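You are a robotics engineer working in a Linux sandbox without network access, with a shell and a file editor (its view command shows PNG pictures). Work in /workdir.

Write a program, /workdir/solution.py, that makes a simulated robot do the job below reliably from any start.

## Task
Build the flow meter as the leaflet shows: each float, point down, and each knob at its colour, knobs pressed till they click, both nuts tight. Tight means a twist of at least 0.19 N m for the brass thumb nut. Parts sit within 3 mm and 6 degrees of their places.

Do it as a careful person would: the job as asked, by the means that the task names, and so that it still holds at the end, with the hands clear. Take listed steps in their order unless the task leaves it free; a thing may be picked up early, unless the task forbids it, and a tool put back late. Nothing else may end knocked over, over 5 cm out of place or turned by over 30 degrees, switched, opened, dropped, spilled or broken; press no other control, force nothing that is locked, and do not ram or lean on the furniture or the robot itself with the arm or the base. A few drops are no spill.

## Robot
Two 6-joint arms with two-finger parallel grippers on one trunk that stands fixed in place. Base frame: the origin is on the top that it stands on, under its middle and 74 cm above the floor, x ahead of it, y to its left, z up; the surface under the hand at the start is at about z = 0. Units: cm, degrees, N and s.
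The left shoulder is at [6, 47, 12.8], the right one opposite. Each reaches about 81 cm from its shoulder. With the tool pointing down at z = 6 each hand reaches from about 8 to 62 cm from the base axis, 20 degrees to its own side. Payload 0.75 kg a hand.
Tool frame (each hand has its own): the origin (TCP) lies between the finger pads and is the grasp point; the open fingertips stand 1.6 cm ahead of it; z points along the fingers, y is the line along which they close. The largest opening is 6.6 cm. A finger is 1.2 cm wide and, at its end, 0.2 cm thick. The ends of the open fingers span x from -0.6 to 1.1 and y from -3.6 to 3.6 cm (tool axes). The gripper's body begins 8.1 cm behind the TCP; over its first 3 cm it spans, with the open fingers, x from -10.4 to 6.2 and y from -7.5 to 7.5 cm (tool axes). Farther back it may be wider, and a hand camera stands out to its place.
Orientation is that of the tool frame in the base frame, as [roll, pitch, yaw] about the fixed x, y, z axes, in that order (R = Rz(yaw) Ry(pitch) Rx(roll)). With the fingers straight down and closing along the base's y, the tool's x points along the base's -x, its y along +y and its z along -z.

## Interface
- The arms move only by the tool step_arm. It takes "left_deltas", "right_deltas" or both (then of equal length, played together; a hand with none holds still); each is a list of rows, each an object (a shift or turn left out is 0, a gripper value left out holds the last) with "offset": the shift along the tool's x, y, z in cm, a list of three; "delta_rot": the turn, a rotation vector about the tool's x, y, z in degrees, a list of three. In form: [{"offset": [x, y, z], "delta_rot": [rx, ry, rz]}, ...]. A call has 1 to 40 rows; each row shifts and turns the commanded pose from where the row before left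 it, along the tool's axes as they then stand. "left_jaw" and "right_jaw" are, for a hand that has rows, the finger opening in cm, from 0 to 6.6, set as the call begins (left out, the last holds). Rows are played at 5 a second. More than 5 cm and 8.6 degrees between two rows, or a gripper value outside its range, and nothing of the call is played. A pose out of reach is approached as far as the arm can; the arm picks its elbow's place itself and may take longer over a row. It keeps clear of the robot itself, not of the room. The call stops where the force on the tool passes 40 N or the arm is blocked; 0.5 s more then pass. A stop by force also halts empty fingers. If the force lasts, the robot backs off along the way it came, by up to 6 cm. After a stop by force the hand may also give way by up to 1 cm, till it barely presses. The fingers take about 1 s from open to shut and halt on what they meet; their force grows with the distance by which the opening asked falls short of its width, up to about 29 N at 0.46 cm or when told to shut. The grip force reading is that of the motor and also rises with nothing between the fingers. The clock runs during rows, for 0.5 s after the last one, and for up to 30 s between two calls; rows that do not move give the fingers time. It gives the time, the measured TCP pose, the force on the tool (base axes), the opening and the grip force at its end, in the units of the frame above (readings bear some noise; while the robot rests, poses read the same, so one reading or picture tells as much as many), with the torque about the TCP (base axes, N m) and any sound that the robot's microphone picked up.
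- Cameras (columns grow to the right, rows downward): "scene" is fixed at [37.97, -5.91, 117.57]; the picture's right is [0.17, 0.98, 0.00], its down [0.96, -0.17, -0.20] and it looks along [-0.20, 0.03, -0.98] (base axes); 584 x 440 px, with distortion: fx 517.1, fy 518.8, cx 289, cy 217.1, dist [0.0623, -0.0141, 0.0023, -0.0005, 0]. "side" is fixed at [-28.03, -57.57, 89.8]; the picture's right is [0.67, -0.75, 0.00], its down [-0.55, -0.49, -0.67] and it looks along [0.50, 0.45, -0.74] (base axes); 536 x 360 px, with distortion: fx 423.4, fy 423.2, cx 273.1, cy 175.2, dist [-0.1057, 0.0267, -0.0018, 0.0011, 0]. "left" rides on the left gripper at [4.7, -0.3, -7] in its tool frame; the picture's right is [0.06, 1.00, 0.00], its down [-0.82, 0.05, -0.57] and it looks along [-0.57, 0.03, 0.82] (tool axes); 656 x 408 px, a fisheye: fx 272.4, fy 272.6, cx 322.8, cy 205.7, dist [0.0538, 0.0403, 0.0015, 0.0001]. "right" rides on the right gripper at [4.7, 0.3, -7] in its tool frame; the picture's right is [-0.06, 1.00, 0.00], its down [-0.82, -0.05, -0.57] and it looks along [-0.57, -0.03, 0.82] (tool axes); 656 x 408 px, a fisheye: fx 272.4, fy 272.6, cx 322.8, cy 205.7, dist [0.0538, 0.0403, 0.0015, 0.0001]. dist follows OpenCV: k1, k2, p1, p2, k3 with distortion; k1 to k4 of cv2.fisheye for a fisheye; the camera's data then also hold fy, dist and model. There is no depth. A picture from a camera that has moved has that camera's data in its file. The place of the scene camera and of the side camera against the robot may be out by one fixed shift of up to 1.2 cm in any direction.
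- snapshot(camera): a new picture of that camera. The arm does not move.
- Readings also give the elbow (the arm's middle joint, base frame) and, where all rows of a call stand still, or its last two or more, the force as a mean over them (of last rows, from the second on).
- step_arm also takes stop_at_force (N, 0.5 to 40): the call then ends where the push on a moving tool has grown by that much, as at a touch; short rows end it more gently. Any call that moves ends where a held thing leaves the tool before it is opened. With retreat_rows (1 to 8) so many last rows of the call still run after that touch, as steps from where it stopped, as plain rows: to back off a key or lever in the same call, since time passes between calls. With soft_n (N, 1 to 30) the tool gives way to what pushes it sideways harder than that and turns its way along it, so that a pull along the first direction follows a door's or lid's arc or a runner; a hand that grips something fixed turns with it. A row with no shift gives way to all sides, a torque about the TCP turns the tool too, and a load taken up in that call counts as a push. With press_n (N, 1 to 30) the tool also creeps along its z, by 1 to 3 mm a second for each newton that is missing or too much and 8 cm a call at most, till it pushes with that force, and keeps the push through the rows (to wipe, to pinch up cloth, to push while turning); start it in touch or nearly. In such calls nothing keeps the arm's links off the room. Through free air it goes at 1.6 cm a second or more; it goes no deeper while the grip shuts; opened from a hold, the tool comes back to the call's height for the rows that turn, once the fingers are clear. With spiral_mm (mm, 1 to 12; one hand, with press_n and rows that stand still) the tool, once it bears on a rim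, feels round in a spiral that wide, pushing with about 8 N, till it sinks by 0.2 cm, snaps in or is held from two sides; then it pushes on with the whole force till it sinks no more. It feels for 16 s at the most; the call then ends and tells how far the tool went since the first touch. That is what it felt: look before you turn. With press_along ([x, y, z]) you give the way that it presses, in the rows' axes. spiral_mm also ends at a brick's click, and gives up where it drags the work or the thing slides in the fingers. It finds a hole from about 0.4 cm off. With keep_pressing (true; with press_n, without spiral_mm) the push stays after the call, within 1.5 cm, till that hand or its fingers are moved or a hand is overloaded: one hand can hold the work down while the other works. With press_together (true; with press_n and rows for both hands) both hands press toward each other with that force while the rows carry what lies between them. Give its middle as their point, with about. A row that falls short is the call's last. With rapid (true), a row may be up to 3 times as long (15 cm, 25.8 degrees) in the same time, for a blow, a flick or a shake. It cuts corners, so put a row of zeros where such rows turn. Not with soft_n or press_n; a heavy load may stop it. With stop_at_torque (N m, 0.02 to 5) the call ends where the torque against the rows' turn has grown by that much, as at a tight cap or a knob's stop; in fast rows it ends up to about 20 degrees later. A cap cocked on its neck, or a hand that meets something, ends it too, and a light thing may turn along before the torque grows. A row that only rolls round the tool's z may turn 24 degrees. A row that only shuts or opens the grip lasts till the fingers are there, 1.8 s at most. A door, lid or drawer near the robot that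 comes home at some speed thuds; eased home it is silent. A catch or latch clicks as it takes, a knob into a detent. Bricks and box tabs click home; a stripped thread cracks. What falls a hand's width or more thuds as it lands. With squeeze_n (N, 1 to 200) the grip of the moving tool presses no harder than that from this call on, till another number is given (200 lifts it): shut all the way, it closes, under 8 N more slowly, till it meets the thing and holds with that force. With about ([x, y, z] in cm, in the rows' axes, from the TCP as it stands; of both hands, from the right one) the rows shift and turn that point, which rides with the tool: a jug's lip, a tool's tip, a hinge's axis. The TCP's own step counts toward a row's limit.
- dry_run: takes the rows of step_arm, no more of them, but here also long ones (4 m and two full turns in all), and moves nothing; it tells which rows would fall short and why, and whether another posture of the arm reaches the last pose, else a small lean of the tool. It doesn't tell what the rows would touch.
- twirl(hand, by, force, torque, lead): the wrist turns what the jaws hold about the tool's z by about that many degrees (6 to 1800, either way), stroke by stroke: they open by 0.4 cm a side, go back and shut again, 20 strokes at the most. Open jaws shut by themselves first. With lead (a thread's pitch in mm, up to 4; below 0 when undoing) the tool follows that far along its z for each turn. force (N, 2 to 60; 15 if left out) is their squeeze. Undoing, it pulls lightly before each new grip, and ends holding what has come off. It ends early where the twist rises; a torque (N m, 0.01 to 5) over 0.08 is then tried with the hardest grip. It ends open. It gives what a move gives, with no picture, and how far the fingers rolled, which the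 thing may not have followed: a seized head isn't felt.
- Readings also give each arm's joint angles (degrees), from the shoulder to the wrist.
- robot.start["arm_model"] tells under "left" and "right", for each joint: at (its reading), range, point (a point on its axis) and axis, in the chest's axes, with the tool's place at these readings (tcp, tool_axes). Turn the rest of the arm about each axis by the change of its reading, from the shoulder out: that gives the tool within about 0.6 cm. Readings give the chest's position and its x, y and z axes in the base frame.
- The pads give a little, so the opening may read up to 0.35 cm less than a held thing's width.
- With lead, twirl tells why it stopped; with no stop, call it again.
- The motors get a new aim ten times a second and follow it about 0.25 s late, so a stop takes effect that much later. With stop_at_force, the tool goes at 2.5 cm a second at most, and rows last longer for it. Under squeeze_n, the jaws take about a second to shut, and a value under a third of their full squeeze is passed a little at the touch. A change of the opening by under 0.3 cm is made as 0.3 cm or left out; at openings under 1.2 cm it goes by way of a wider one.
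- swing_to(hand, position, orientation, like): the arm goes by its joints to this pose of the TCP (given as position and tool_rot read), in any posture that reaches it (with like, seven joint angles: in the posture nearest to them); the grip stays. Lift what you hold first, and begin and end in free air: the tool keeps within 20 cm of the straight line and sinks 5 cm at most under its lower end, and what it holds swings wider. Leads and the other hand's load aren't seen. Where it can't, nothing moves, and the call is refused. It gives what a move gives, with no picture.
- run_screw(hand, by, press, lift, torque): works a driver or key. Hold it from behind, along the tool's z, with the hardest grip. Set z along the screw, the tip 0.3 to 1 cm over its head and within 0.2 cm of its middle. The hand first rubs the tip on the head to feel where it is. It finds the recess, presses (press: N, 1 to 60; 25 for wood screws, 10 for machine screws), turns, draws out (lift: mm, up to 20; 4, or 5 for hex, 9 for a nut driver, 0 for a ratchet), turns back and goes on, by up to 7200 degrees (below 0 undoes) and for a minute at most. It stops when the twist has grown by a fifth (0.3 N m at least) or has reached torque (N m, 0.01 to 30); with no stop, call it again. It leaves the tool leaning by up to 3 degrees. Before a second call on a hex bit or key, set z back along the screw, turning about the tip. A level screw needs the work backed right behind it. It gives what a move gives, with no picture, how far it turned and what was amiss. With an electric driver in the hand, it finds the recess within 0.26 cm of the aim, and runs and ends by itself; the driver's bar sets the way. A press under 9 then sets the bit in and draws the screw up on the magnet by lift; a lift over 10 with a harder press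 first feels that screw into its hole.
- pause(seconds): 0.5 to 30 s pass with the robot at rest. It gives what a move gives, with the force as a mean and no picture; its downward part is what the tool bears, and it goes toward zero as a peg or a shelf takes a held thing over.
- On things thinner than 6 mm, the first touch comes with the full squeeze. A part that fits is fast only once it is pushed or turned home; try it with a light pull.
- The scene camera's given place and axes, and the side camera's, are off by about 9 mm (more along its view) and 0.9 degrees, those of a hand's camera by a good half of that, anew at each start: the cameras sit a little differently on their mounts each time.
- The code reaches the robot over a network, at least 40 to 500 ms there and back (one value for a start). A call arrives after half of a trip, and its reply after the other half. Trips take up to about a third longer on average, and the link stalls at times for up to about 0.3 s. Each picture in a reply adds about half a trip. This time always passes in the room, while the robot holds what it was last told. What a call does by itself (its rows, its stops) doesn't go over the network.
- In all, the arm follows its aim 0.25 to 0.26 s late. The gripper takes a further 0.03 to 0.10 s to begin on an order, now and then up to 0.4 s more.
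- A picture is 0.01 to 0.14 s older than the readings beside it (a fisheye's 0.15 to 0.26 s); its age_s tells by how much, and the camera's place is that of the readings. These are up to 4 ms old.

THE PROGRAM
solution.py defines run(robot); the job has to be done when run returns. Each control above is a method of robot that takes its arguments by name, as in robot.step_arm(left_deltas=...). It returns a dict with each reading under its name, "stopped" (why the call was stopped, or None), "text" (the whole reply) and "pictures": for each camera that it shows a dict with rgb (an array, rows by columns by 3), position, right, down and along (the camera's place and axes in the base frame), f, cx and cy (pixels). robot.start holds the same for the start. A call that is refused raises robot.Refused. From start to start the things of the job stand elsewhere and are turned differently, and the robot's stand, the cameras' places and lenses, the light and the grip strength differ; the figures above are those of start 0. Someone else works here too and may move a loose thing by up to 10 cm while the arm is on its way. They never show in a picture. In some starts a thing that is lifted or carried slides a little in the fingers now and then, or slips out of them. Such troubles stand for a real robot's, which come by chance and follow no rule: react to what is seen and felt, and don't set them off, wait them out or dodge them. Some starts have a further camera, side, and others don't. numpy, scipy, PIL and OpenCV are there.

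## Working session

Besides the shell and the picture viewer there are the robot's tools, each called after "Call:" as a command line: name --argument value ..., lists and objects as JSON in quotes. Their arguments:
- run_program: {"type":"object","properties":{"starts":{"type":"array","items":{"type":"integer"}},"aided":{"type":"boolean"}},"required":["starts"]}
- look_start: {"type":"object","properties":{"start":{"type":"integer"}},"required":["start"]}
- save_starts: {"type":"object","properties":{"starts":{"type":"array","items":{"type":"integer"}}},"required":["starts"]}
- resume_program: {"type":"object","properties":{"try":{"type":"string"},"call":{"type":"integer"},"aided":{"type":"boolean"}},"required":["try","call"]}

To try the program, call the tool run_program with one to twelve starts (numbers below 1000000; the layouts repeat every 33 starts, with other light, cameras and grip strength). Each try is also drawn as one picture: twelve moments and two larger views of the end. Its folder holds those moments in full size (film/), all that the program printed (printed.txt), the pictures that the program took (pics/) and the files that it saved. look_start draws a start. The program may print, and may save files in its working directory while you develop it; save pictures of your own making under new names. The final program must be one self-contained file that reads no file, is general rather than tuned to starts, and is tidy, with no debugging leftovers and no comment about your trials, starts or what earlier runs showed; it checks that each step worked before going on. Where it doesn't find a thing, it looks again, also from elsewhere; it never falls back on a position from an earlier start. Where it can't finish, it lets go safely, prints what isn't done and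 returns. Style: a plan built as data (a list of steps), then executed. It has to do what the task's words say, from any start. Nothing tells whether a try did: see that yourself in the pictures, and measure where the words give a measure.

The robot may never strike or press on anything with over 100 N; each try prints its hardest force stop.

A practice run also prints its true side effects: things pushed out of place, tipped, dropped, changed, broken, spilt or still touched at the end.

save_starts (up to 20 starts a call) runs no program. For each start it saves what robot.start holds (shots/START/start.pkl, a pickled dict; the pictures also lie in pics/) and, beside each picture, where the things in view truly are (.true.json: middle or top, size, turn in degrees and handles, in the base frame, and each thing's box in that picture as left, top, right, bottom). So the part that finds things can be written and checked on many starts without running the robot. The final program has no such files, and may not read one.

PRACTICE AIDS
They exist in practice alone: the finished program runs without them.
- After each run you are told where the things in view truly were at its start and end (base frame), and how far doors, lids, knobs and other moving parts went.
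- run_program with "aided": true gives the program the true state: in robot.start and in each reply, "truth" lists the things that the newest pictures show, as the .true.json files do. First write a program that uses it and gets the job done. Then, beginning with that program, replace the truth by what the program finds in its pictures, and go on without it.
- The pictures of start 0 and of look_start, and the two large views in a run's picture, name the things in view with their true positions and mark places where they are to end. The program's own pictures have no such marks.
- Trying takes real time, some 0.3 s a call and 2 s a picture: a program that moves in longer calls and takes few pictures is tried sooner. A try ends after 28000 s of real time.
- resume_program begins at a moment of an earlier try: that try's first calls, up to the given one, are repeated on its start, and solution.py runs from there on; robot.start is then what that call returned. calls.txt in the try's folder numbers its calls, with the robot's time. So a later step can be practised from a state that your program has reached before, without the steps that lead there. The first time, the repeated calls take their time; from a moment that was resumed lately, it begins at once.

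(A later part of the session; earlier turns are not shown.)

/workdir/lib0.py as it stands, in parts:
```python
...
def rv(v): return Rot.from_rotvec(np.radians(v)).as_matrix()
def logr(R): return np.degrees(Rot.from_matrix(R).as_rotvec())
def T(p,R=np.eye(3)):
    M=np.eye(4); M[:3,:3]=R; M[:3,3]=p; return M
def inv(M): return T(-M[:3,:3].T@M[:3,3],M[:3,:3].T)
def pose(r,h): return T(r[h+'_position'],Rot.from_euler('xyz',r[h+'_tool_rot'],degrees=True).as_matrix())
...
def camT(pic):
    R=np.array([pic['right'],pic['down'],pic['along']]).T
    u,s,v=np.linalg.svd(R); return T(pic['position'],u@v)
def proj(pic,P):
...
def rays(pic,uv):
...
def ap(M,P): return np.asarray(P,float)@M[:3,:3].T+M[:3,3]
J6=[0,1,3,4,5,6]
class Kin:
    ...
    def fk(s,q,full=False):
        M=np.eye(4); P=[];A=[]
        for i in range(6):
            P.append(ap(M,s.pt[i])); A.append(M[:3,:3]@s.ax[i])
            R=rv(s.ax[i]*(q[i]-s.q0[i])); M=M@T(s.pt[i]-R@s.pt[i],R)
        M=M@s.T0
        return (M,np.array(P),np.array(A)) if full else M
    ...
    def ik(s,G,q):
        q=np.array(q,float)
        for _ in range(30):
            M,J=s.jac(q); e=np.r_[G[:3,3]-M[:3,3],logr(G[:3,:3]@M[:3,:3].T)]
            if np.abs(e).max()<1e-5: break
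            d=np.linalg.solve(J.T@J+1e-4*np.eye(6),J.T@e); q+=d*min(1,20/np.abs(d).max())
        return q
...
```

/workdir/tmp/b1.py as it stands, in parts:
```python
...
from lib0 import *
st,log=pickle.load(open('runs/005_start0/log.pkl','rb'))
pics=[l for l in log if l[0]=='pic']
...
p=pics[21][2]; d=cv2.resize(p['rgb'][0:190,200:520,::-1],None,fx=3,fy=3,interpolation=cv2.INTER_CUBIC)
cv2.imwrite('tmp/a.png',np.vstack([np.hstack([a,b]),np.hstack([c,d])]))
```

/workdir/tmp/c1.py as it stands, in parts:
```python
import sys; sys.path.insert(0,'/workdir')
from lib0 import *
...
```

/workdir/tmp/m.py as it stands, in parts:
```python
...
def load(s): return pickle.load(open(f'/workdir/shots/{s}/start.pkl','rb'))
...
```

```bash
cd /workdir; cat > tmp/b2.py <<'E'
import sys; sys.path.insert(0,'/workdir')
from lib0 import *
from scipy.optimize import least_squares
from scipy import ndimage as ni
st,log=pickle.load(open('runs/005_start0/log.pkl','rb'))
pics=[l for l in log if l[0]=='pic'][:48]
def chroma(rgb,n):
    l=np.log(rgb.astype(np.float32)+4); return l[...,0]-l[...,1]-n[0],l[...,2]-l[...,1]-n[1]
hue={'red':(0.9,-0.12),'yellow':(0.18,-1.05),'blue':(-0.47,0.51)}
obs=[]
for k,(_,c,p,r,_) in enumerate(pics):
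    a,b=chroma(cv2.GaussianBlur(p['rgb'],(0,0),0.7),(-0.03,-0.02) if c=='left' else (0.02,-0.07))
    C=camT(p); found={}
    for n,h in hue.items():
        h=np.array(h); L=np.linalg.norm(h); h/=L
        s=(a*h[0]+b*h[1]-1.5*np.abs(a*h[1]-b*h[0]))/L
        cs,hi=cv2.findContours((s>0.13).astype(np.uint8),cv2.RETR_EXTERNAL,cv2.CHAIN_APPROX_NONE)
        L=[]
        for ct in cs:
            if len(ct)<30: continue
            d=rays(p,ct[:,0].astype(float))@C[:3,:3].T
            if d[:,2].max()>-0.1: continue
            P=C[:3,3]+d*((3-C[2,3])/d[:,2])[:,None]
            (x,y),rad=cv2.minEnclosingCircle(P[:,:2].astype(np.float32)); ar=cv2.contourArea(P[:,:2].astype(np.float32))
            if 1.15<rad<1.75 and ar>0.78*np.pi*rad**2 and 22<x<38 and abs(y)<10: L.append((x,y,rad,proj(p,ap(inv(C),[x,y,3]))))
        L.sort(key=lambda t:t[0])
        if len(L)==2: found[n]=L
    if len(found)==3:
        obs.append((k,np.array([found[n][j][3] for j in(0,1) for n in hue])))
        if k<3: print([np.round(found[n][j][:3],2) for j in(0,1) for n in hue])
print([o[0] for o in obs])
def model(m): return np.array([[-m[0],4.4,-m[1]],[-m[0],0,-m[1]],[-m[0],-4.4,-m[1]],[0,4.4,0],[0,0,0],[0,-4.4,0]])
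def res(x):
    out=[]; M=model(x[:2])
    for i,(k,uv) in enumerate(obs):
        d=x[2+6*i:8+6*i]; C=camT(pics[k][2]); C=T(C[:3,3]+d[:3]-[32,1,3.4],rv(d[3:])@C[:3,:3])
        out.append((proj(pics[k][2],ap(inv(C),M))-uv).ravel()); out.append(d*0.02)
    return np.concatenate(out)
s=least_squares(res,np.r_[4,0.8,np.zeros(6*len(obs))]); print(s.x[:2],np.sqrt(np.mean(s.fun**2)))
init={}
for i,(k,uv) in enumerate(obs):
    d=s.x[2+6*i:8+6*i]; C=camT(pics[k][2]); print(k,np.round(C[:3,3],1),np.round(d,2))
    init[k]=T(C[:3,3]+d[:3]-[32,1,3.4],rv(d[3:])@C[:3,:3])
pickle.dump(init,open('tmp/init.pkl','wb'))
p=pics[1][2]; out=[]
for z in (0,-s.x[1],-2.8):
    u,v=np.meshgrid(np.arange(-12,12,1/60),np.arange(-8,4,1/60)); P=np.stack([v,u,u*0+z],-1)
    uv=proj(p,ap(inv(init[1]),P)).astype(np.float32); im=cv2.remap(p['rgb'][:,:,::-1],uv[...,0],uv[...,1],cv2.INTER_CUBIC)
    for i in range(-12,12): cv2.line(im,((i+12)*60,0),((i+12)*60,900),(0,200,0)); cv2.putText(im,str(i),((i+12)*60,12),0,.5,(0,0,255))
    for i in range(-8,4): cv2.line(im,(0,(i+8)*60),(1500,(i+8)*60),(0,200,0)); cv2.putText(im,str(i),(0,(i+8)*60),0,.5,(0,0,255))
    out.append(im)
cv2.imwrite('tmp/a.png',np.vstack([out[0][300:],out[1][:400],out[2][:150]]))
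E
python3 tmp/b2.py
```

```text
[array([27.42,  5.96,  1.56]), array([27.23,  1.38,  1.51]), array([27.02, -3.15,  1.47]), array([31.89,  5.87,  1.49]), array([31.71,  1.12,  1.5 ]), array([31.47, -3.58,  1.43])]
[1, 3, 4, 5, 7, 8, 11, 13, 14, 15, 25, 27, 28, 29, 30, 31, 32, 35, 37, 38, 39, 40]
[4.06891407 0.8149507 ] 0.10157522072629427
1 [25.1  2.6 27.1] [ 0.91 -0.   -1.33 -1.25  0.45  2.38]
3 [21.1  2.8 27.3] [ 0.89  0.1  -1.24 -1.68  0.05  2.27]
4 [25.1  8.8 27.4] [ 0.74 -0.32 -1.36 -0.91 -0.24  2.23]
5 [25.1 -1.1 27.9] [ 0.52  0.21 -1.29 -1.85 -0.44  2.7 ]
7 [29.5  9.7 27.3] [ 0.44 -0.03 -1.57 -1.76  0.38  2.36]
8 [33.   8.6 27.3] [-0.06  0.25 -1.46 -1.93 -0.44  2.28]
11 [25.1  4.8 27.4] [ 0.63 -0.08 -1.39 -1.19 -0.35  2.37]
13 [19.   4.7 25.4] [ 1.46 -0.42 -0.58 -1.72  1.65  1.64]
14 [25.1  7.2 28. ] [ 0.67 -0.16 -1.24 -1.26  0.36  2.54]
15 [25.2  3.2 28.4] [ 0.94 -0.04 -1.5  -0.94 -0.09  2.08]
25 [27.1 -3.2 26.2] [ 0.53  1.41 -1.04  0.6  -0.85  2.27]
27 [22.9 -3.1 26.3] [ 0.92  1.52 -0.87  0.43 -0.26  2.4 ]
28 [26.9 -9.1 26.5] [ 0.65  1.43 -1.21  0.98 -0.75  2.34]
29 [26.9  0.5 27.1] [ 0.7   1.52 -1.07  0.2  -0.29  2.  ]
30 [27.9 -8.5 26.4] [ 0.89  1.96 -0.95  0.25 -0.41  2.33]
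31 [ 31.2 -10.2  26.4] [ 0.87  2.27 -0.95  0.32 -0.18  2.52]
32 [34.6 -9.1 26.4] [ 0.56  2.55 -0.82 -0.11 -0.06  2.32]
35 [26.8 -5.2 26.5] [ 0.85  1.47 -1.02  0.55 -0.19  2.38]
37 [20.8 -5.2 24.4] [ 0.8   0.91 -0.9   1.75 -0.69  3.44]
38 [26.9 -7.6 27.3] [ 0.68  1.58 -1.15  0.25 -1.34  1.84]
39 [26.7 -3.5 27.6] [ 0.32  1.22 -1.18  1.46 -0.71  2.38]
40 [16.9 -5.4 26.6] [ 1.43  1.73 -0.55  0.27  0.25  2.65]
```

View /workdir/tmp/a.png

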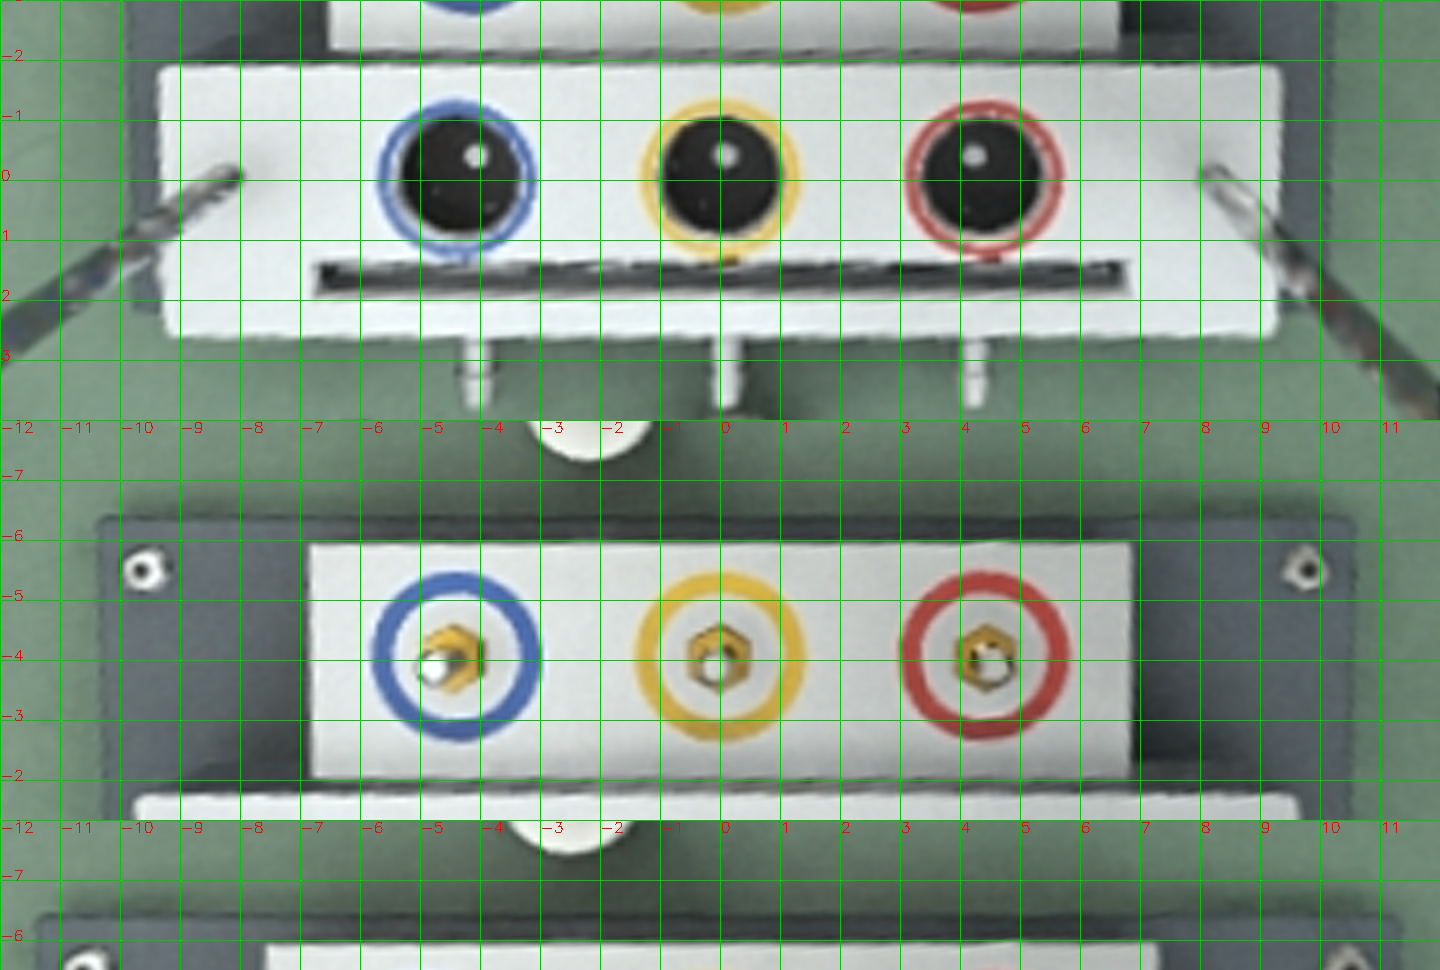

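```bash
cd /workdir; cat > lib1.py <<'E'
from lib0 import *
from scipy import ndimage as ni
from scipy.optimize import least_squares
LUM=np.array([.3,.4,.3])
CH={'red':np.array([1,-.7,-.3]),'yellow':np.array([.5,.5,-1]),'blue':np.array([-.8,-.2,1])}
def circle(c,r,w,n=24,a0=0,a1=360):
    a=np.radians(a0+(np.arange(n)+.5)*(a1-a0)/n); o=np.stack([np.cos(a),np.sin(a),0*a],-1)
    return np.hstack([np.array(c)+r*o,np.cross([0,0,1],o),o,np.tile(w,(n,1))])
def line(a,b,o,w,n):
    a,b=np.array(a,float),np.array(b,float); t=(np.arange(n)+.5)[:,None]/n
    return np.hstack([a+(b-a)*t,np.tile(np.r_[(b-a)/np.linalg.norm(b-a),o,w],(n,1))])
def measure(p,M,E,reach,img=None):
    """E rows: point, tangent, outward, colour weights (inside minus outside > 0)"""
    if img is None: img=p['rgb'].astype(np.float32)
    P=ap(M,E[:,:3]); uv=proj(p,P); t=proj(p,P+0.01*E[:,3:6]@M[:3,:3].T)-uv; t/=np.linalg.norm(t,axis=1)[:,None]+1e-12
    n=np.stack([-t[:,1],t[:,0]],-1); o=proj(p,P+0.01*E[:,6:9]@M[:3,:3].T)-uv; n*=np.sign((n*o).sum(1))[:,None]
    s=np.arange(-reach-2,reach+2.01,0.25)
    g=(uv[:,None,None]+s[None,:,None,None]*n[:,None,None]+np.array([-1,0,1])[None,None,:,None]*t[:,None,None]).astype(np.float32).reshape(len(E),-1,2)
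    c=cv2.remap(img,g[...,0],g[...,1],cv2.INTER_CUBIC,borderMode=cv2.BORDER_REPLICATE).reshape(len(E),len(s),3,3).mean(2)
    d=-ni.gaussian_filter1d((c*E[:,None,9:12]).sum(-1),2.6,axis=1,order=1,mode='nearest')*4
    pk=(d[:,1:-1]>d[:,:-2])&(d[:,1:-1]>=d[:,2:])&(np.abs(s[1:-1])<=reach)
    sc=np.where(pk,d[:,1:-1]*np.exp(-0.5*(s[1:-1]/reach)**2),-1); i=sc.argmax(1)+1; k=np.arange(len(E))
    a,b,cc=d[k,i-1],d[k,i],d[k,i+1]; off=s[i]+0.25*0.5*(a-cc)/np.minimum(a-2*b+cc,-1e-9)
    H,W=img.shape[:2]; ok=(sc.max(1)>0)&(uv[:,0]>3)&(uv[:,0]<W-4)&(uv[:,1]>3)&(uv[:,1]<H-4)&(P[:,2]>0)
    return uv+n*np.where(ok,off,0)[:,None],n,np.where(ok,b,0)
def dT(x): return T(x[:3],rv(x[3:6]))
def draw(p,M,E,sc=2,pts=None,w=None):
    im=cv2.resize(p['rgb'][:,:,::-1],None,fx=sc,fy=sc,interpolation=cv2.INTER_CUBIC)
    for i,u in enumerate(proj(p,ap(M,E[:,:3]))):
        cv2.circle(im,tuple(np.round(((u+.5)*sc-.5)*8).astype(int)),8,(255,0,255) if w is None or w[i]>0.3 else (0,255,255),-1,cv2.LINE_AA,3)
    return im
E
cat > tmp/b3.py <<'E'
import sys; sys.path.insert(0,'/workdir')
from lib1 import *
st,log=pickle.load(open('runs/005_start0/log.pkl','rb'))
pics=[l for l in log if l[0]=='pic'][:48]
init=pickle.load(open('tmp/init.pkl','rb'))
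names='fx fz fo fi ro hole fbx fby rb0 rb1 rby px0 py pz px1 s0 s1'.split()
m0=np.array([4.25,.85,1.475,1.1,1.39,1.05,6.22,7.15,2.0,2.72,9.75,6.7,11.2,2.7,3.0,1.42,1.98])
def model(m):
    fx,fz,fo,fi,ro,hole,fbx,fby,rb0,rb1,rby,px0,py,pz,px1,s0,s1=m; E=[]
    for n,y in zip(CH,(4.6,0,-4.6)):
        E+=[circle([-fx,y,-fz],fo,CH[n]),circle([-fx,y,-fz],fi,-CH[n]),circle([0,y,0],ro,CH[n])]
    E+=[line([-fbx,-6.8,-fz],[-fbx,6.8,-fz],[-1,0,0],LUM,20),line([-rb0,-9.3,0],[-rb0,9.3,0],[-1,0,0],LUM,20),line([rb1,-9.3,0],[rb1,9.3,0],[1,0,0],LUM,20),
        line([-px0,-10.5,-pz],[-px0,10.5,-pz],[-1,0,0],np.array([0,-1,.5]),20),line([s1,-6.8,0],[s1,6.8,0],[-1,0,0],LUM,14),line([s0,-6.8,0],[s0,6.8,0],[1,0,0],LUM,14)]
    for s in(1,-1):
        E+=[line([-5.9,s*fby,-fz],[-2.6,s*fby,-fz],[0,s,0],LUM,8),line([-1.7,s*rby,0],[2.4,s*rby,0],[0,s,0],LUM,8),line([-6.3,s*py,-pz],[-2,s*py,-pz],[0,s,0],np.array([0,-1,.5]),8)]
    return np.vstack(E)
def fit(p,M,E,reaches=(5,3,2,1.5,1.5)):
    for reach in reaches:
        q,n,b=measure(p,M,E,reach); w0=np.clip((b-4)/10,0,1)
        for it in range(4):
            f=lambda x:((proj(p,ap(M@dT(x),E[:,:3]))-q)*n).sum(1)
            r=f(np.zeros(6)); J=np.array([(f(np.eye(6)[i]*1e-3)-r)/1e-3 for i in range(6)]).T
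            w=w0/(1+(r/(0.25*reach))**2)**2; M=M@dT(-np.linalg.solve(J.T@(J*w[:,None])+1e-3*np.eye(6),J.T@(w*r)))
    return M,q,n,w,r
Ms={}
for k,C in init.items(): C=C.copy(); C[:3,3]*=4.6/4.4; Ms[k]=inv(C)
for k in range(48):
    if k not in Ms and k not in (21,22,23,45,46,47):
        j=1 if k<24 else 25
        C=camT(pics[k][2]); Cj=camT(pics[j][2])
        Ms[k]=inv(inv(Ms[j])@inv(Cj)@C)
        Ms[k]=fit(pics[k][2],Ms[k],model(m0)[:216],(12,8,5,3))[0]
m=m0.copy()
for rnd in range(4):
    D={}
    for k in sorted(Ms):
        Ms[k],q,n,w,r=fit(pics[k][2],Ms[k],model(m)); 
        if w.sum()>110: D[k]=(q,n,w)
        if rnd==3: print(k,int(w.sum()),round(float(np.sqrt((w*r*r).sum()/w.sum())),2),end='; ')
    H=np.eye(len(m))*1e-2; g=np.zeros(len(m))
    for k,(q,n,w) in D.items():
        f=lambda x:((proj(pics[k][2],ap(Ms[k]@dT(x[:6]),model(m+x[6:])[:,:3]))-q)*n).sum(1)*np.sqrt(w)
        N=6+len(m); r=f(np.zeros(N)); J=np.array([(f(np.eye(N)[i]*1e-3)-r)/1e-3 for i in range(N)]).T
        Q=np.eye(len(r))-J[:,:6]@np.linalg.pinv(J[:,:6]); B=Q@J[:,6:]; H+=B.T@B; g+=B.T@r
    m=m-np.linalg.solve(H,g); print(dict(zip(names,m.round(3).tolist())))
pickle.dump({k:Ms[k] for k in D},open('tmp/Ms.pkl','wb'))
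cv2.imwrite('tmp/a.png',np.vstack([np.hstack([draw(pics[k][2],Ms[k],model(m),1.4) for k in ks]) for ks in((6,17),(18,33))]))
E
python3 tmp/b3.py
```

```text
{'fx': 4.222, 'fz': 0.928, 'fo': 1.476, 'fi': 1.099, 'ro': 1.412, 'hole': 1.05, 'fbx': 6.198, 'fby': 7.156, 'rb0': 1.997, 'rb1': 2.768, 'rby': 9.767, 'px0': 6.662, 'py': 11.165, 'pz': 2.872, 'px1': 3.0, 's0': 1.448, 's1': 2.007}
{'fx': 4.213, 'fz': 0.955, 'fo': 1.477, 'fi': 1.099, 'ro': 1.416, 'hole': 1.05, 'fbx': 6.191, 'fby': 7.156, 'rb0': 1.999, 'rb1': 2.783, 'rby': 9.77, 'px0': 6.649, 'py': 11.179, 'pz': 2.952, 'px1': 3.0, 's0': 1.456, 's1': 2.012}
{'fx': 4.21, 'fz': 0.966, 'fo': 1.477, 'fi': 1.099, 'ro': 1.418, 'hole': 1.05, 'fbx': 6.188, 'fby': 7.156, 'rb0': 2.0, 'rb1': 2.789, 'rby': 9.771, 'px0': 6.646, 'py': 11.199, 'pz': 3.017, 'px1': 3.0, 's0': 1.459, 's1': 2.013}
0 270 0.12; 1 289 0.1; 2 232 0.1; 3 284 0.1; 4 285 0.11; 5 289 0.1; 6 293 0.1; 7 266 0.12; 8 257 0.11; 9 239 0.09; 10 179 0.1; 11 292 0.1; 12 265 0.09; 13 282 0.1; 14 297 0.09; 15 293 0.09; 16 219 0.16; 17 201 0.13; 18 153 0.2; 19 169 0.18; 20 23 0.19; 24 275 0.12; 25 284 0.11; 26 126 0.14; 27 270 0.11; 28 287 0.11; 29 285 0.1; 30 271 0.11; 31 249 0.14; 32 247 0.13; 33 184 0.11; 34 171 0.11; 35 290 0.1; 36 257 0.11; 37 238 0.12; 38 287 0.1; 39 289 0.1; 40 235 0.15; 41 200 0.14; 42 25 0.23; 43 43 0.22; 44 187 0.18; {'fx': 4.209, 'fz': 0.97, 'fo': 1.477, 'fi': 1.099, 'ro': 1.418, 'hole': 1.05, 'fbx': 6.187, 'fby': 7.156, 'rb0': 2.0, 'rb1': 2.791, 'rby': 9.771, 'px0': 6.646, 'py': 11.224, 'pz': 3.08, 'px1': 3.0, 's0': 1.46, 's1': 2.012}
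```

View /workdir/tmp/a.png

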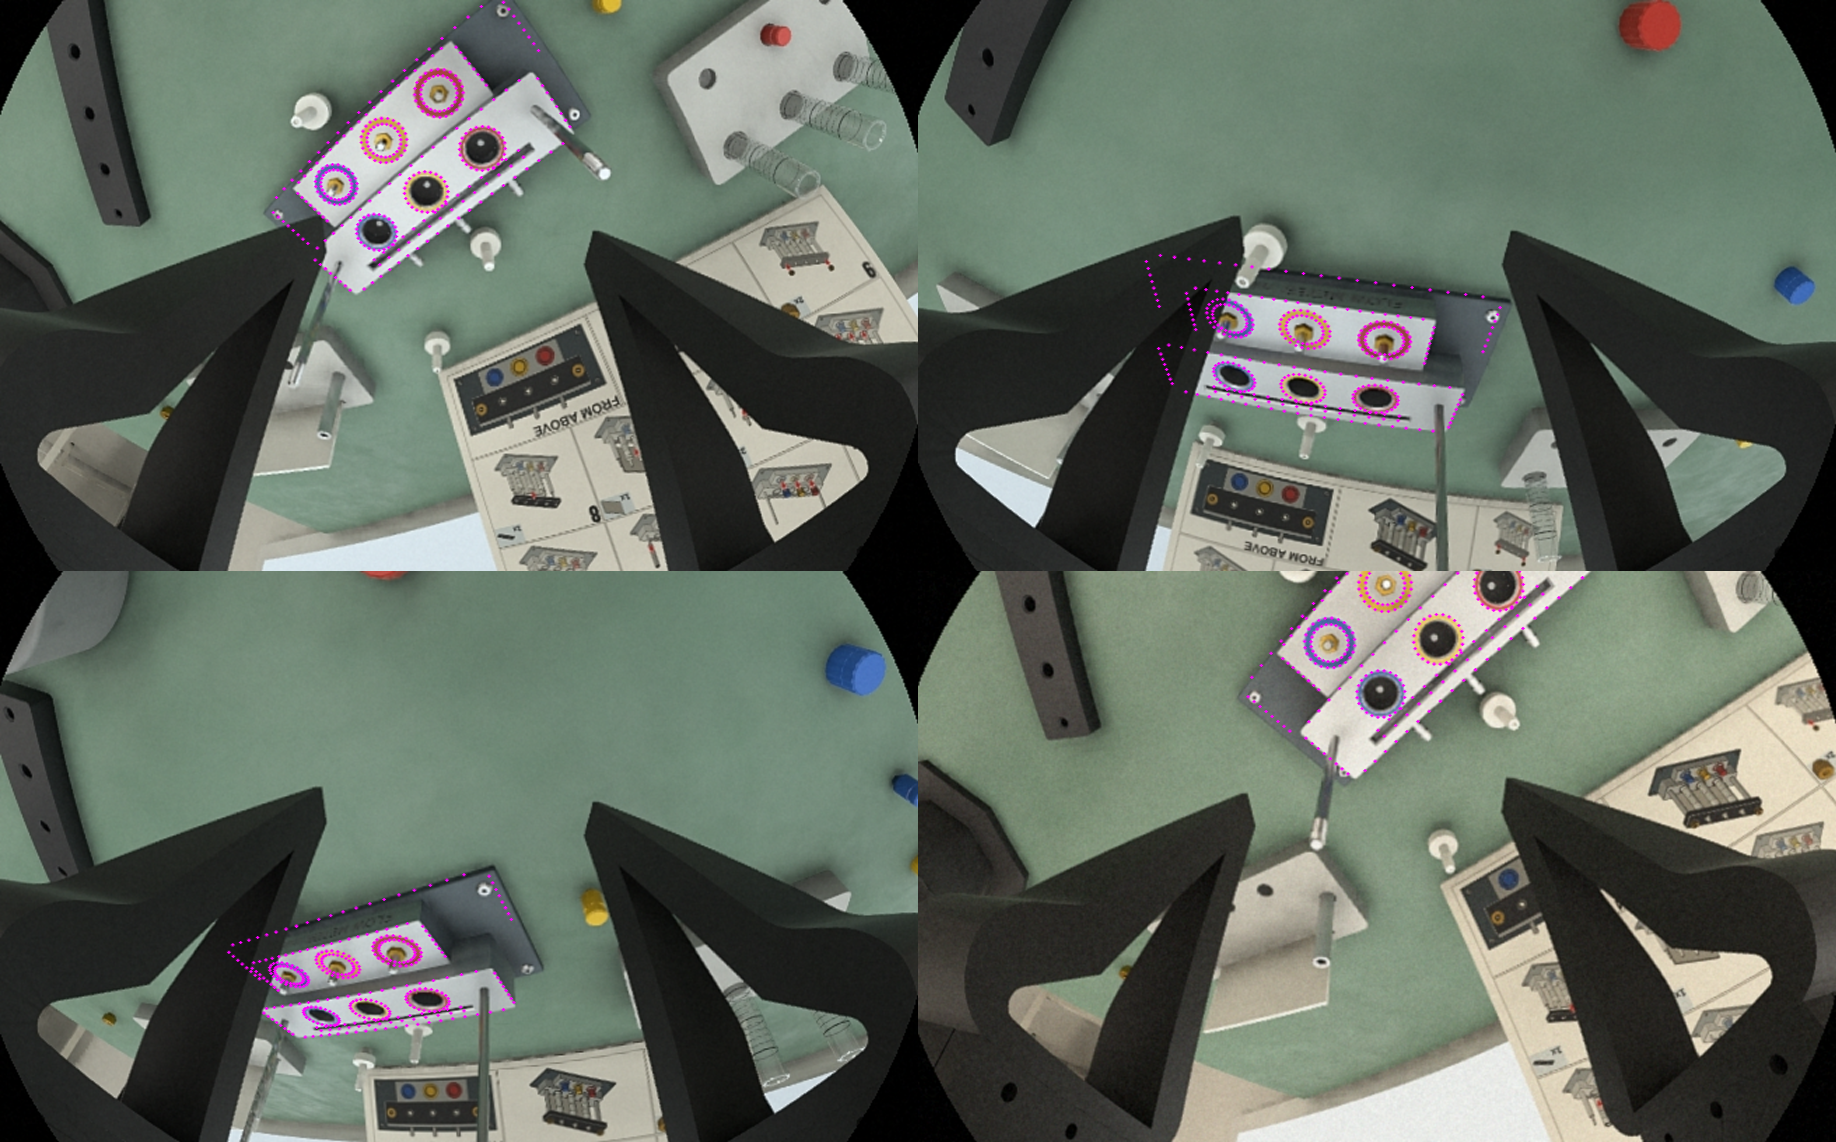

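```bash
cd /workdir; sed -i 's/^m0=.*/m0=np.array([4.2,1.0,1.477,1.1,1.42,1.05,6.19,7.156,2.0,2.79,9.77,6.7,11.7,3.4,3.0,1.46,2.01])/' tmp/b3.py; sed -i 's/for rnd in range(4)/for rnd in range(5)/' tmp/b3.py; python3 tmp/b3.py | tail -1
cat > tmp/b4.py <<'E'
import sys; sys.path.insert(0,'/workdir')
from lib1 import *
st,log=pickle.load(open('runs/005_start0/log.pkl','rb'))
pics=[l for l in log if l[0]=='pic'][:48]
Ms=pickle.load(open('tmp/Ms.pkl','rb'))
def rect(k,o,eu,ev,ur,vr,sc=60):
    p=pics[k][2]; u,v=np.meshgrid(np.arange(ur[0],ur[1],1/sc),np.arange(vr[1],vr[0],-1/sc)); P=np.array(o)+u[...,None]*eu+v[...,None]*ev
    uv=proj(p,ap(Ms[k],P)).astype(np.float32); im=cv2.remap(p['rgb'][:,:,::-1],uv[...,0],uv[...,1],cv2.INTER_CUBIC)
    for i in range(int(np.ceil(ur[0])),int(ur[1])+1): x=int((i-ur[0])*sc); cv2.line(im,(x,0),(x,2000),(0,200,0)); cv2.putText(im,str(i),(x,12),0,.4,(0,0,255))
    for i in range(int(np.ceil(vr[0])),int(vr[1])+1): y=int((vr[1]-i)*sc); cv2.line(im,(0,y),(2000,y),(0,200,0)); cv2.putText(im,str(i),(0,y),0,.4,(0,0,255))
    return im
Y=np.array([0,1,0]);Z=np.array([0,0,1]);X=np.array([1,0,0])
a=[rect(k,[0,0,0],Y,Z,(7,10),(-1,13)) for k in (17,18,3,6,11,16,27)]+[rect(k,[0,0,0],Y,Z,(-10,-7),(-1,13)) for k in (3,30)]
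b=[rect(k,[-4.2,0,0],Y,Z,(3,6),(-2,2),90) for k in (17,18,41)]+[rect(k,[-4.2,0,0],Y,Z,(-1.5,1.5),(-2,2),90) for k in (17,18,41)]
cv2.imwrite('tmp/a.png',np.vstack([np.hstack(a),np.hstack(b)]))
E
python3 tmp/b4.py
```

```text
{'fx': 4.21, 'fz': 0.969, 'fo': 1.477, 'fi': 1.098, 'ro': 1.418, 'hole': 1.05, 'fbx': 6.187, 'fby': 7.156, 'rb0': 2.0, 'rb1': 2.791, 'rby': 9.771, 'px0': 6.658, 'py': 11.84, 'pz': 3.155, 'px1': 3.0, 's0': 1.461, 's1': 2.006}
```

View /workdir/tmp/a.png

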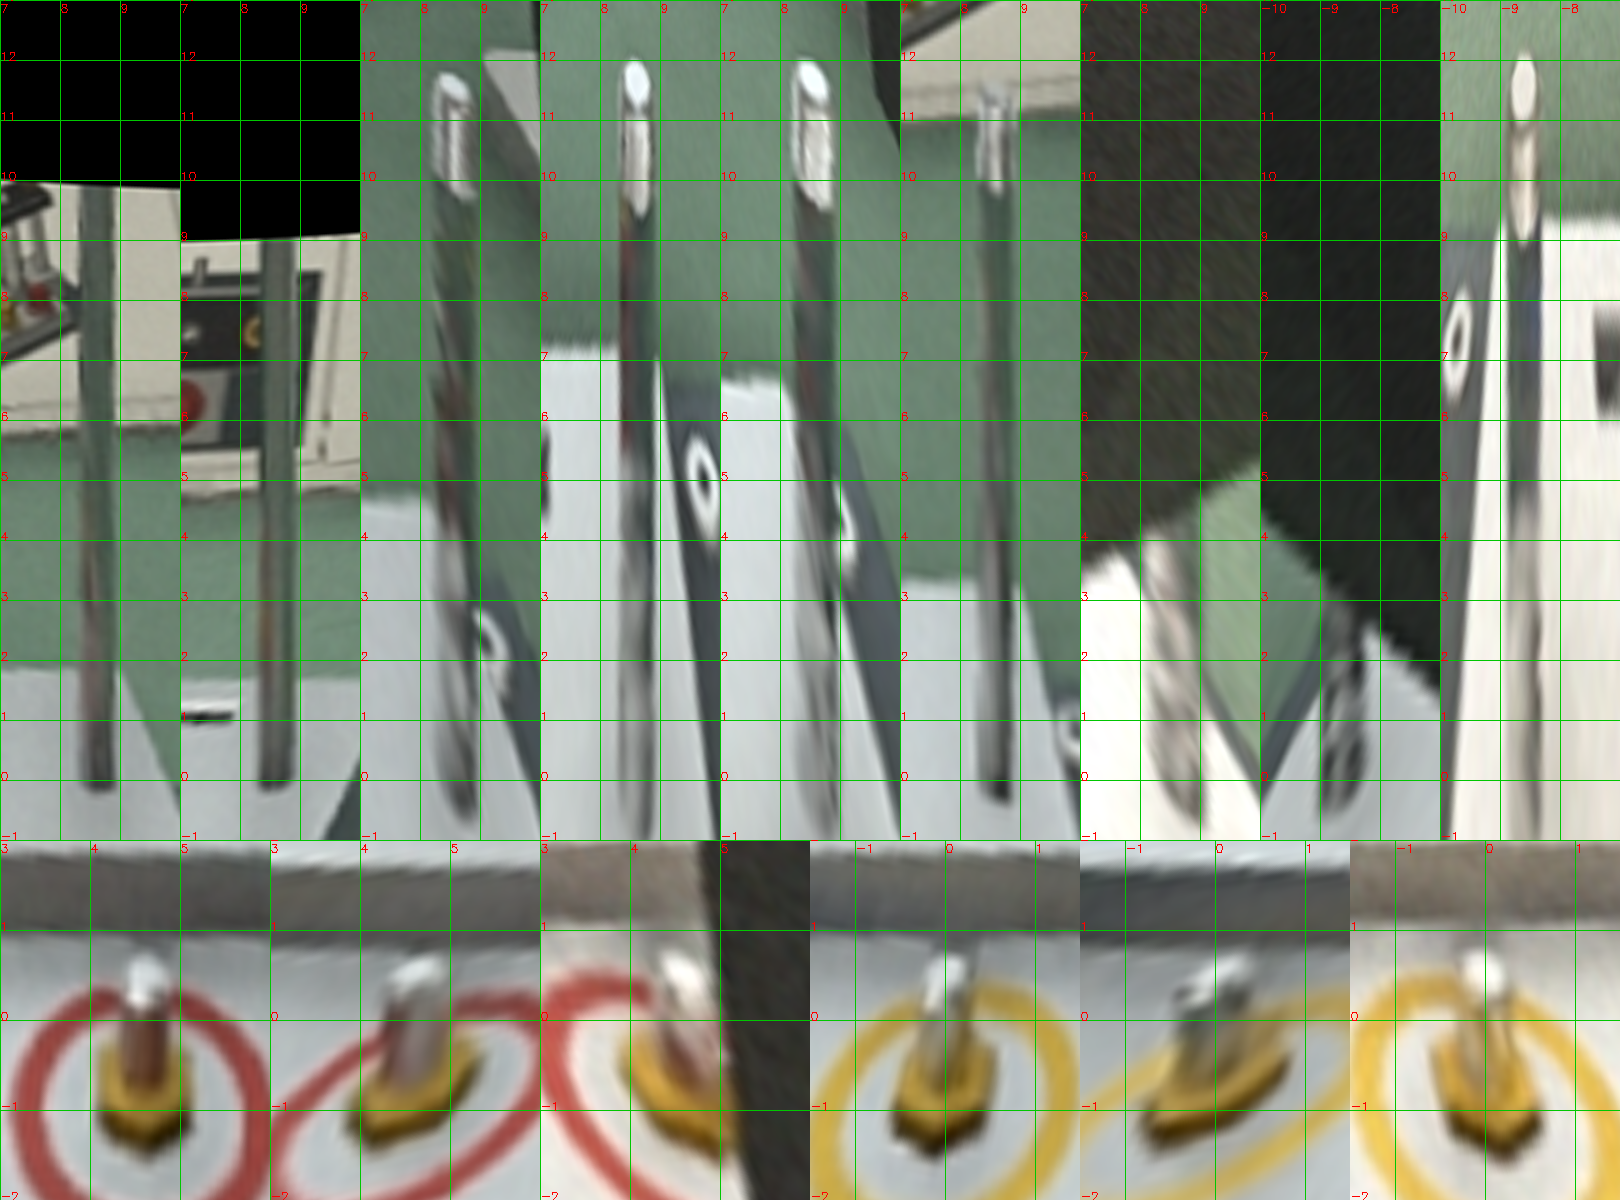

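```bash
cd /workdir
cat > tmp/k1.py <<'E'
import sys; sys.path.insert(0,'/workdir')
from lib1 import *
np.set_printoptions(precision=2,suppress=True,linewidth=200)
st,log=pickle.load(open('runs/005_start0/log.pkl','rb'))
pics=[l for l in log if l[0]=='pic'][:48]
Ms=pickle.load(open('tmp/Ms.pkl','rb'))
def tau(K,q):
    M,P,A=K.fk(q,True)
    pts=[(P[1]+P[2])/2,(P[2]+P[3])/2,(P[3]+P[4])/2,(P[4]+P[5])/2,ap(M,[-1.5,0,-11])]; ms=[.8,.8,.3,.1,.6]; own=[1,2,3,4,5]
    return np.array([sum(m*A[j]@np.cross(p-P[j],[0,0,-9.81])/100 for p,m,o in zip(pts,ms,own) if o>=j) for j in range(6)])
D={}
for h in('left','right'):
    K=Kin(st,h); ks=[k for k in Ms if pics[k][1]==h]
    Xs=[inv(pose(pics[k][3],h))@camT(pics[k][2]) for k in ks]
    X=T(np.mean([x[:3,3] for x in Xs],0),Rot.from_matrix([x[:3,:3] for x in Xs]).mean().as_matrix()); print(X[:3,3],np.std([x[:3,3] for x in Xs],0),np.std([logr(X[:3,:3].T@x[:3,:3]) for x in Xs],0))
    Q={k:K.ik(camT(pics[k][2])@inv(X),np.array(pics[k][3][h+'_joint angles'])[J6]) for k in range(48) if pics[k][1]==h}
    D[h]=(K,X,ks,Q,{k:tau(K,Q[k]) for k in ks})
def res(x,use,show=False):
    B=T([x[0],x[1],x[3]],rv([0,0,x[2]])); out=[]
    for i,h in enumerate(D):
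        K,X,ks,Q,ta=D[h]; y=x[4+24*i:28+24*i]
        for k in ks:
            s=np.sign(Q[k]-Q.get(k-1,K.q0))
            C=K.fk(Q[k]+y[:6]+use[0]*y[12:18]*ta[k]+use[1]*y[18:24]*s)@X@dT(y[6:12])
            E=inv(B)@C@Ms[k]; e=np.r_[E[:3,3],logr(E[:3,:3])]; out.append(e/[.03,.03,.03,.15,.15,.1])
            if show: print(k,e,Q[k].round(),ta[k][1:5].round(1))
        out.append(y/np.r_[[3]*6,[.4]*3,[.5]*3,[1]*6,[1]*6])
        if show: print(h,y.reshape(4,6))
    out.append([(x[3]-3.7)/.1]); return np.concatenate(out)
for use in((0,0),(1,0),(1,1)):
    s=least_squares(res,np.r_[31,0,0,3.6,np.zeros(48)],args=(use,),loss='soft_l1'); print(use,s.cost,s.x[:4])
res(s.x,use,True)
E
python3 tmp/k1.py
```

```text
[ 4.73 -0.32 -6.95] [0.03 0.02 0.02] [0.04 0.03 0.02]
[ 4.8   0.21 -6.91] [0.06 0.06 0.02] [0.03 0.02 0.02]
(0, 0) 98.94205993302722 [32.5  -0.19 -0.28  3.26]
(1, 0) 88.17686306696827 [32.61 -0.21 -0.21  3.25]
(1, 1) 81.61086147121006 [32.61 -0.21 -0.23  3.27]
0 [-0.01 -0.02  0.05 -0.32 -0.95 -0.11] [ 62.  43.  13.   0. 124.  61.] [8.4 3.  0.1 0. ]
1 [ 0.    0.01 -0.    0.02 -0.13  0.03] [ 62.  32.  49.   0. 101.  61.] [8.1 3.6 0.1 0. ]
2 [-0.02  0.02  0.01  0.04 -0.   -0.04] [ 57.  37.  38.   0. 106.  57.] [8.4 3.5 0.1 0. ]
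3 [-0.03  0.01 -0.   -0.04 -0.11 -0.03] [66. 26. 57.  0. 98. 65.] [7.6 3.6 0.1 0. ]
4 [ 0.02 -0.02  0.05  0.02 -0.24  0.07] [58. 18. 70.  0. 93. 58.] [6.9 3.6 0.1 0. ]
5 [-0.04  0.16 -0.08  0.   -0.09 -0.08] [ 63.  49.  17.   0. 116.  63.] [9.  3.3 0.1 0. ]
6 [-0.   -0.03  0.01  0.11 -0.1  -0.01] [60. 27. 57.  0. 98. 15.] [7.7 3.6 0.  0.1]
7 [-0.   -0.02  0.    0.09  0.08 -0.07] [ 60.  27.  57.  -0.  98. -29.] [ 7.7  3.6 -0.   0.1]
8 [-0.03  0.03 -0.01  0.23 -0.38 -0.03] [ 60.  27.  57.  -0.  98. -74.] [ 7.6  3.6 -0.1  0. ]
9 [ 0.   -0.02 -0.   -0.08  0.04 -0.04] [ 60.  26.  57.   0.  98. 105.] [ 7.5  3.5  0.1 -0. ]
10 [ 0.01 -0.02 -0.02 -0.21  0.04 -0.01] [ 60.  26.  57.   0.  98. 150.] [ 7.5  3.5  0.  -0.1]
11 [-0.01  0.   -0.    0.02 -0.2   0.01] [60. 26. 57.  0. 98. 60.] [7.6 3.6 0.1 0. ]
12 [ 0.02 -0.03  0.01 -0.    0.02  0.01] [ 54.  36.  42.  17. 113.  59.] [ 8.3  3.4 -0.1 -0.1]
13 [-0.04  0.03 -0.01  0.11 -0.12 -0.01] [ 73.  17.  75. -19.  84.  73.] [6.7 3.7 0.3 0.1]
14 [ 0.04 -0.01  0.03 -0.03 -0.25  0.05] [56. 13. 78. 11. 74. 54.] [ 6.5  3.8 -0.   0.2]
15 [ 0.07  0.06 -0.02  0.1  -0.45  0.03] [ 63.  43.  27.  -9. 125.  59.] [ 8.6  3.3  0.1 -0.1]
16 [-0.02 -0.02 -0.02  0.09 -0.02 -0.  ] [71. 14. 76.  1. 88. 71.] [6.5 3.6 0.1 0.1]
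17 [ 0.02  0.02 -0.02  0.    0.1  -0.04] [74. 16. 91.  1. 70. 73.] [6.5 3.5 0.1 0.1]
18 [ 0.03 -0.01  0.    0.11  0.01  0.14] [ 69.   1. 114.   1.  62.  39.] [4.7 3.3 0.  0.1]
19 [-0.    0.04 -0.04 -0.04 -0.14 -0.12] [ 60. -23. 119.   2.  81.  14.] [2.3 3.7 0.  0.1]
20 [ 0.04  0.01  0.07 -0.01  0.14  0.03] [ 43. -12. 105.   3.  85.  42.] [3.6 3.7 0.  0.1]
left [[ 0.41  0.97 -1.33 -0.82 -2.38  2.34]
 [-0.17 -0.03  0.28  0.13  0.32  0.16]
 [ 0.   -0.04  0.22 -0.34 -0.39  0.11]
 [-0.02  0.   -0.03  0.   -0.01 -0.03]]
24 [-0.02 -0.01  0.02  0.11 -0.58  0.06] [ 59.  44.  14.  -0. 123.  59.] [8.5 3.1 0.1 0. ]
25 [ 0.01 -0.   -0.01  0.08 -0.03  0.05] [ 59.  33.  48.  -0. 100.  59.] [8.2 3.6 0.1 0. ]
26 [ 0.    0.03 -0.01  0.07  0.51  0.01] [ 56.  40.  34.  -0. 107.  56.] [8.6 3.5 0.1 0. ]
27 [-0.01  0.02 -0.01  0.04 -0.15  0.04] [64. 28. 57. -0. 97. 63.] [7.8 3.6 0.1 0. ]
28 [ 0.01  0.02  0.01 -0.05  0.05 -0.03] [56. 20. 69. -0. 92. 56.] [7.  3.6 0.1 0. ]
29 [-0.   -0.03 -0.01  0.17 -0.24  0.02] [ 62.  49.  17.  -0. 114.  61.] [9.  3.3 0.1 0. ]
30 [-0.02 -0.01  0.01 -0.13  0.05 -0.01] [59. 28. 57. -0. 97. 14.] [7.8 3.6 0.  0.1]
31 [-0.02 -0.01  0.03 -0.08 -0.27 -0.03] [ 59.  27.  58.  -0.  96. -31.] [ 7.7  3.6 -0.   0.1]
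32 [-0.01  0.    0.03 -0.06 -0.38 -0.  ] [ 59.  27.  58.  -0.  96. -76.] [ 7.7  3.6 -0.1  0. ]
33 [-0.    0.   -0.02  0.06  0.08  0.04] [ 58.  27.  57.  -0.  96. 103.] [ 7.7  3.5  0.1 -0. ]
34 [ 0.01  0.01 -0.06 -0.03  0.31 -0.04] [ 58.  27.  57.  -0.  97. 148.] [ 7.6  3.5  0.  -0.1]
35 [ 0.01 -0.   -0.02  0.02  0.06 -0.02] [58. 27. 57. -0. 96. 59.] [7.7 3.6 0.1 0. ]
36 [ 0.01  0.01  0.02 -0.09  0.22  0.03] [ 52.  38.  40.  17. 114.  57.] [ 8.4  3.4 -0.1 -0.1]
37 [-0.01  0.01 -0.02  0.03  0.01 -0.03] [ 70.  17.  76. -19.  82.  72.] [6.8 3.7 0.3 0.1]
38 [ 0.01 -0.01  0.   -0.02 -0.02  0.06] [54. 15. 77. 12. 74. 52.] [ 6.7  3.8 -0.   0.2]
39 [ 0.05 -0.11  0.01 -0.14 -0.15 -0.02] [ 61.  45.  25. -10. 125.  57.] [ 8.7  3.3  0.1 -0.1]
40 [-0.03 -0.   -0.    0.06 -0.39  0.01] [69. 16. 75.  1. 87. 69.] [6.6 3.6 0.1 0.1]
41 [-0.01 -0.01  0.    0.08  0.03  0.03] [72. 17. 90.  1. 69. 71.] [6.6 3.5 0.1 0.1]
44 [ 0.04 -0.02  0.01  0.11  0.21  0.04] [ 40. -10. 105.   3.  83.  39.] [3.8 3.7 0.  0.1]
right [[ 0.28  0.75 -0.3  -1.47 -1.79 -2.  ]
 [-0.16  0.19 -0.13 -0.18  0.06  0.01]
 [ 0.   -0.03  0.04 -0.17 -0.16  0.33]
 [-0.01 -0.02 -0.03 -0.   -0.01 -0.03]]
```

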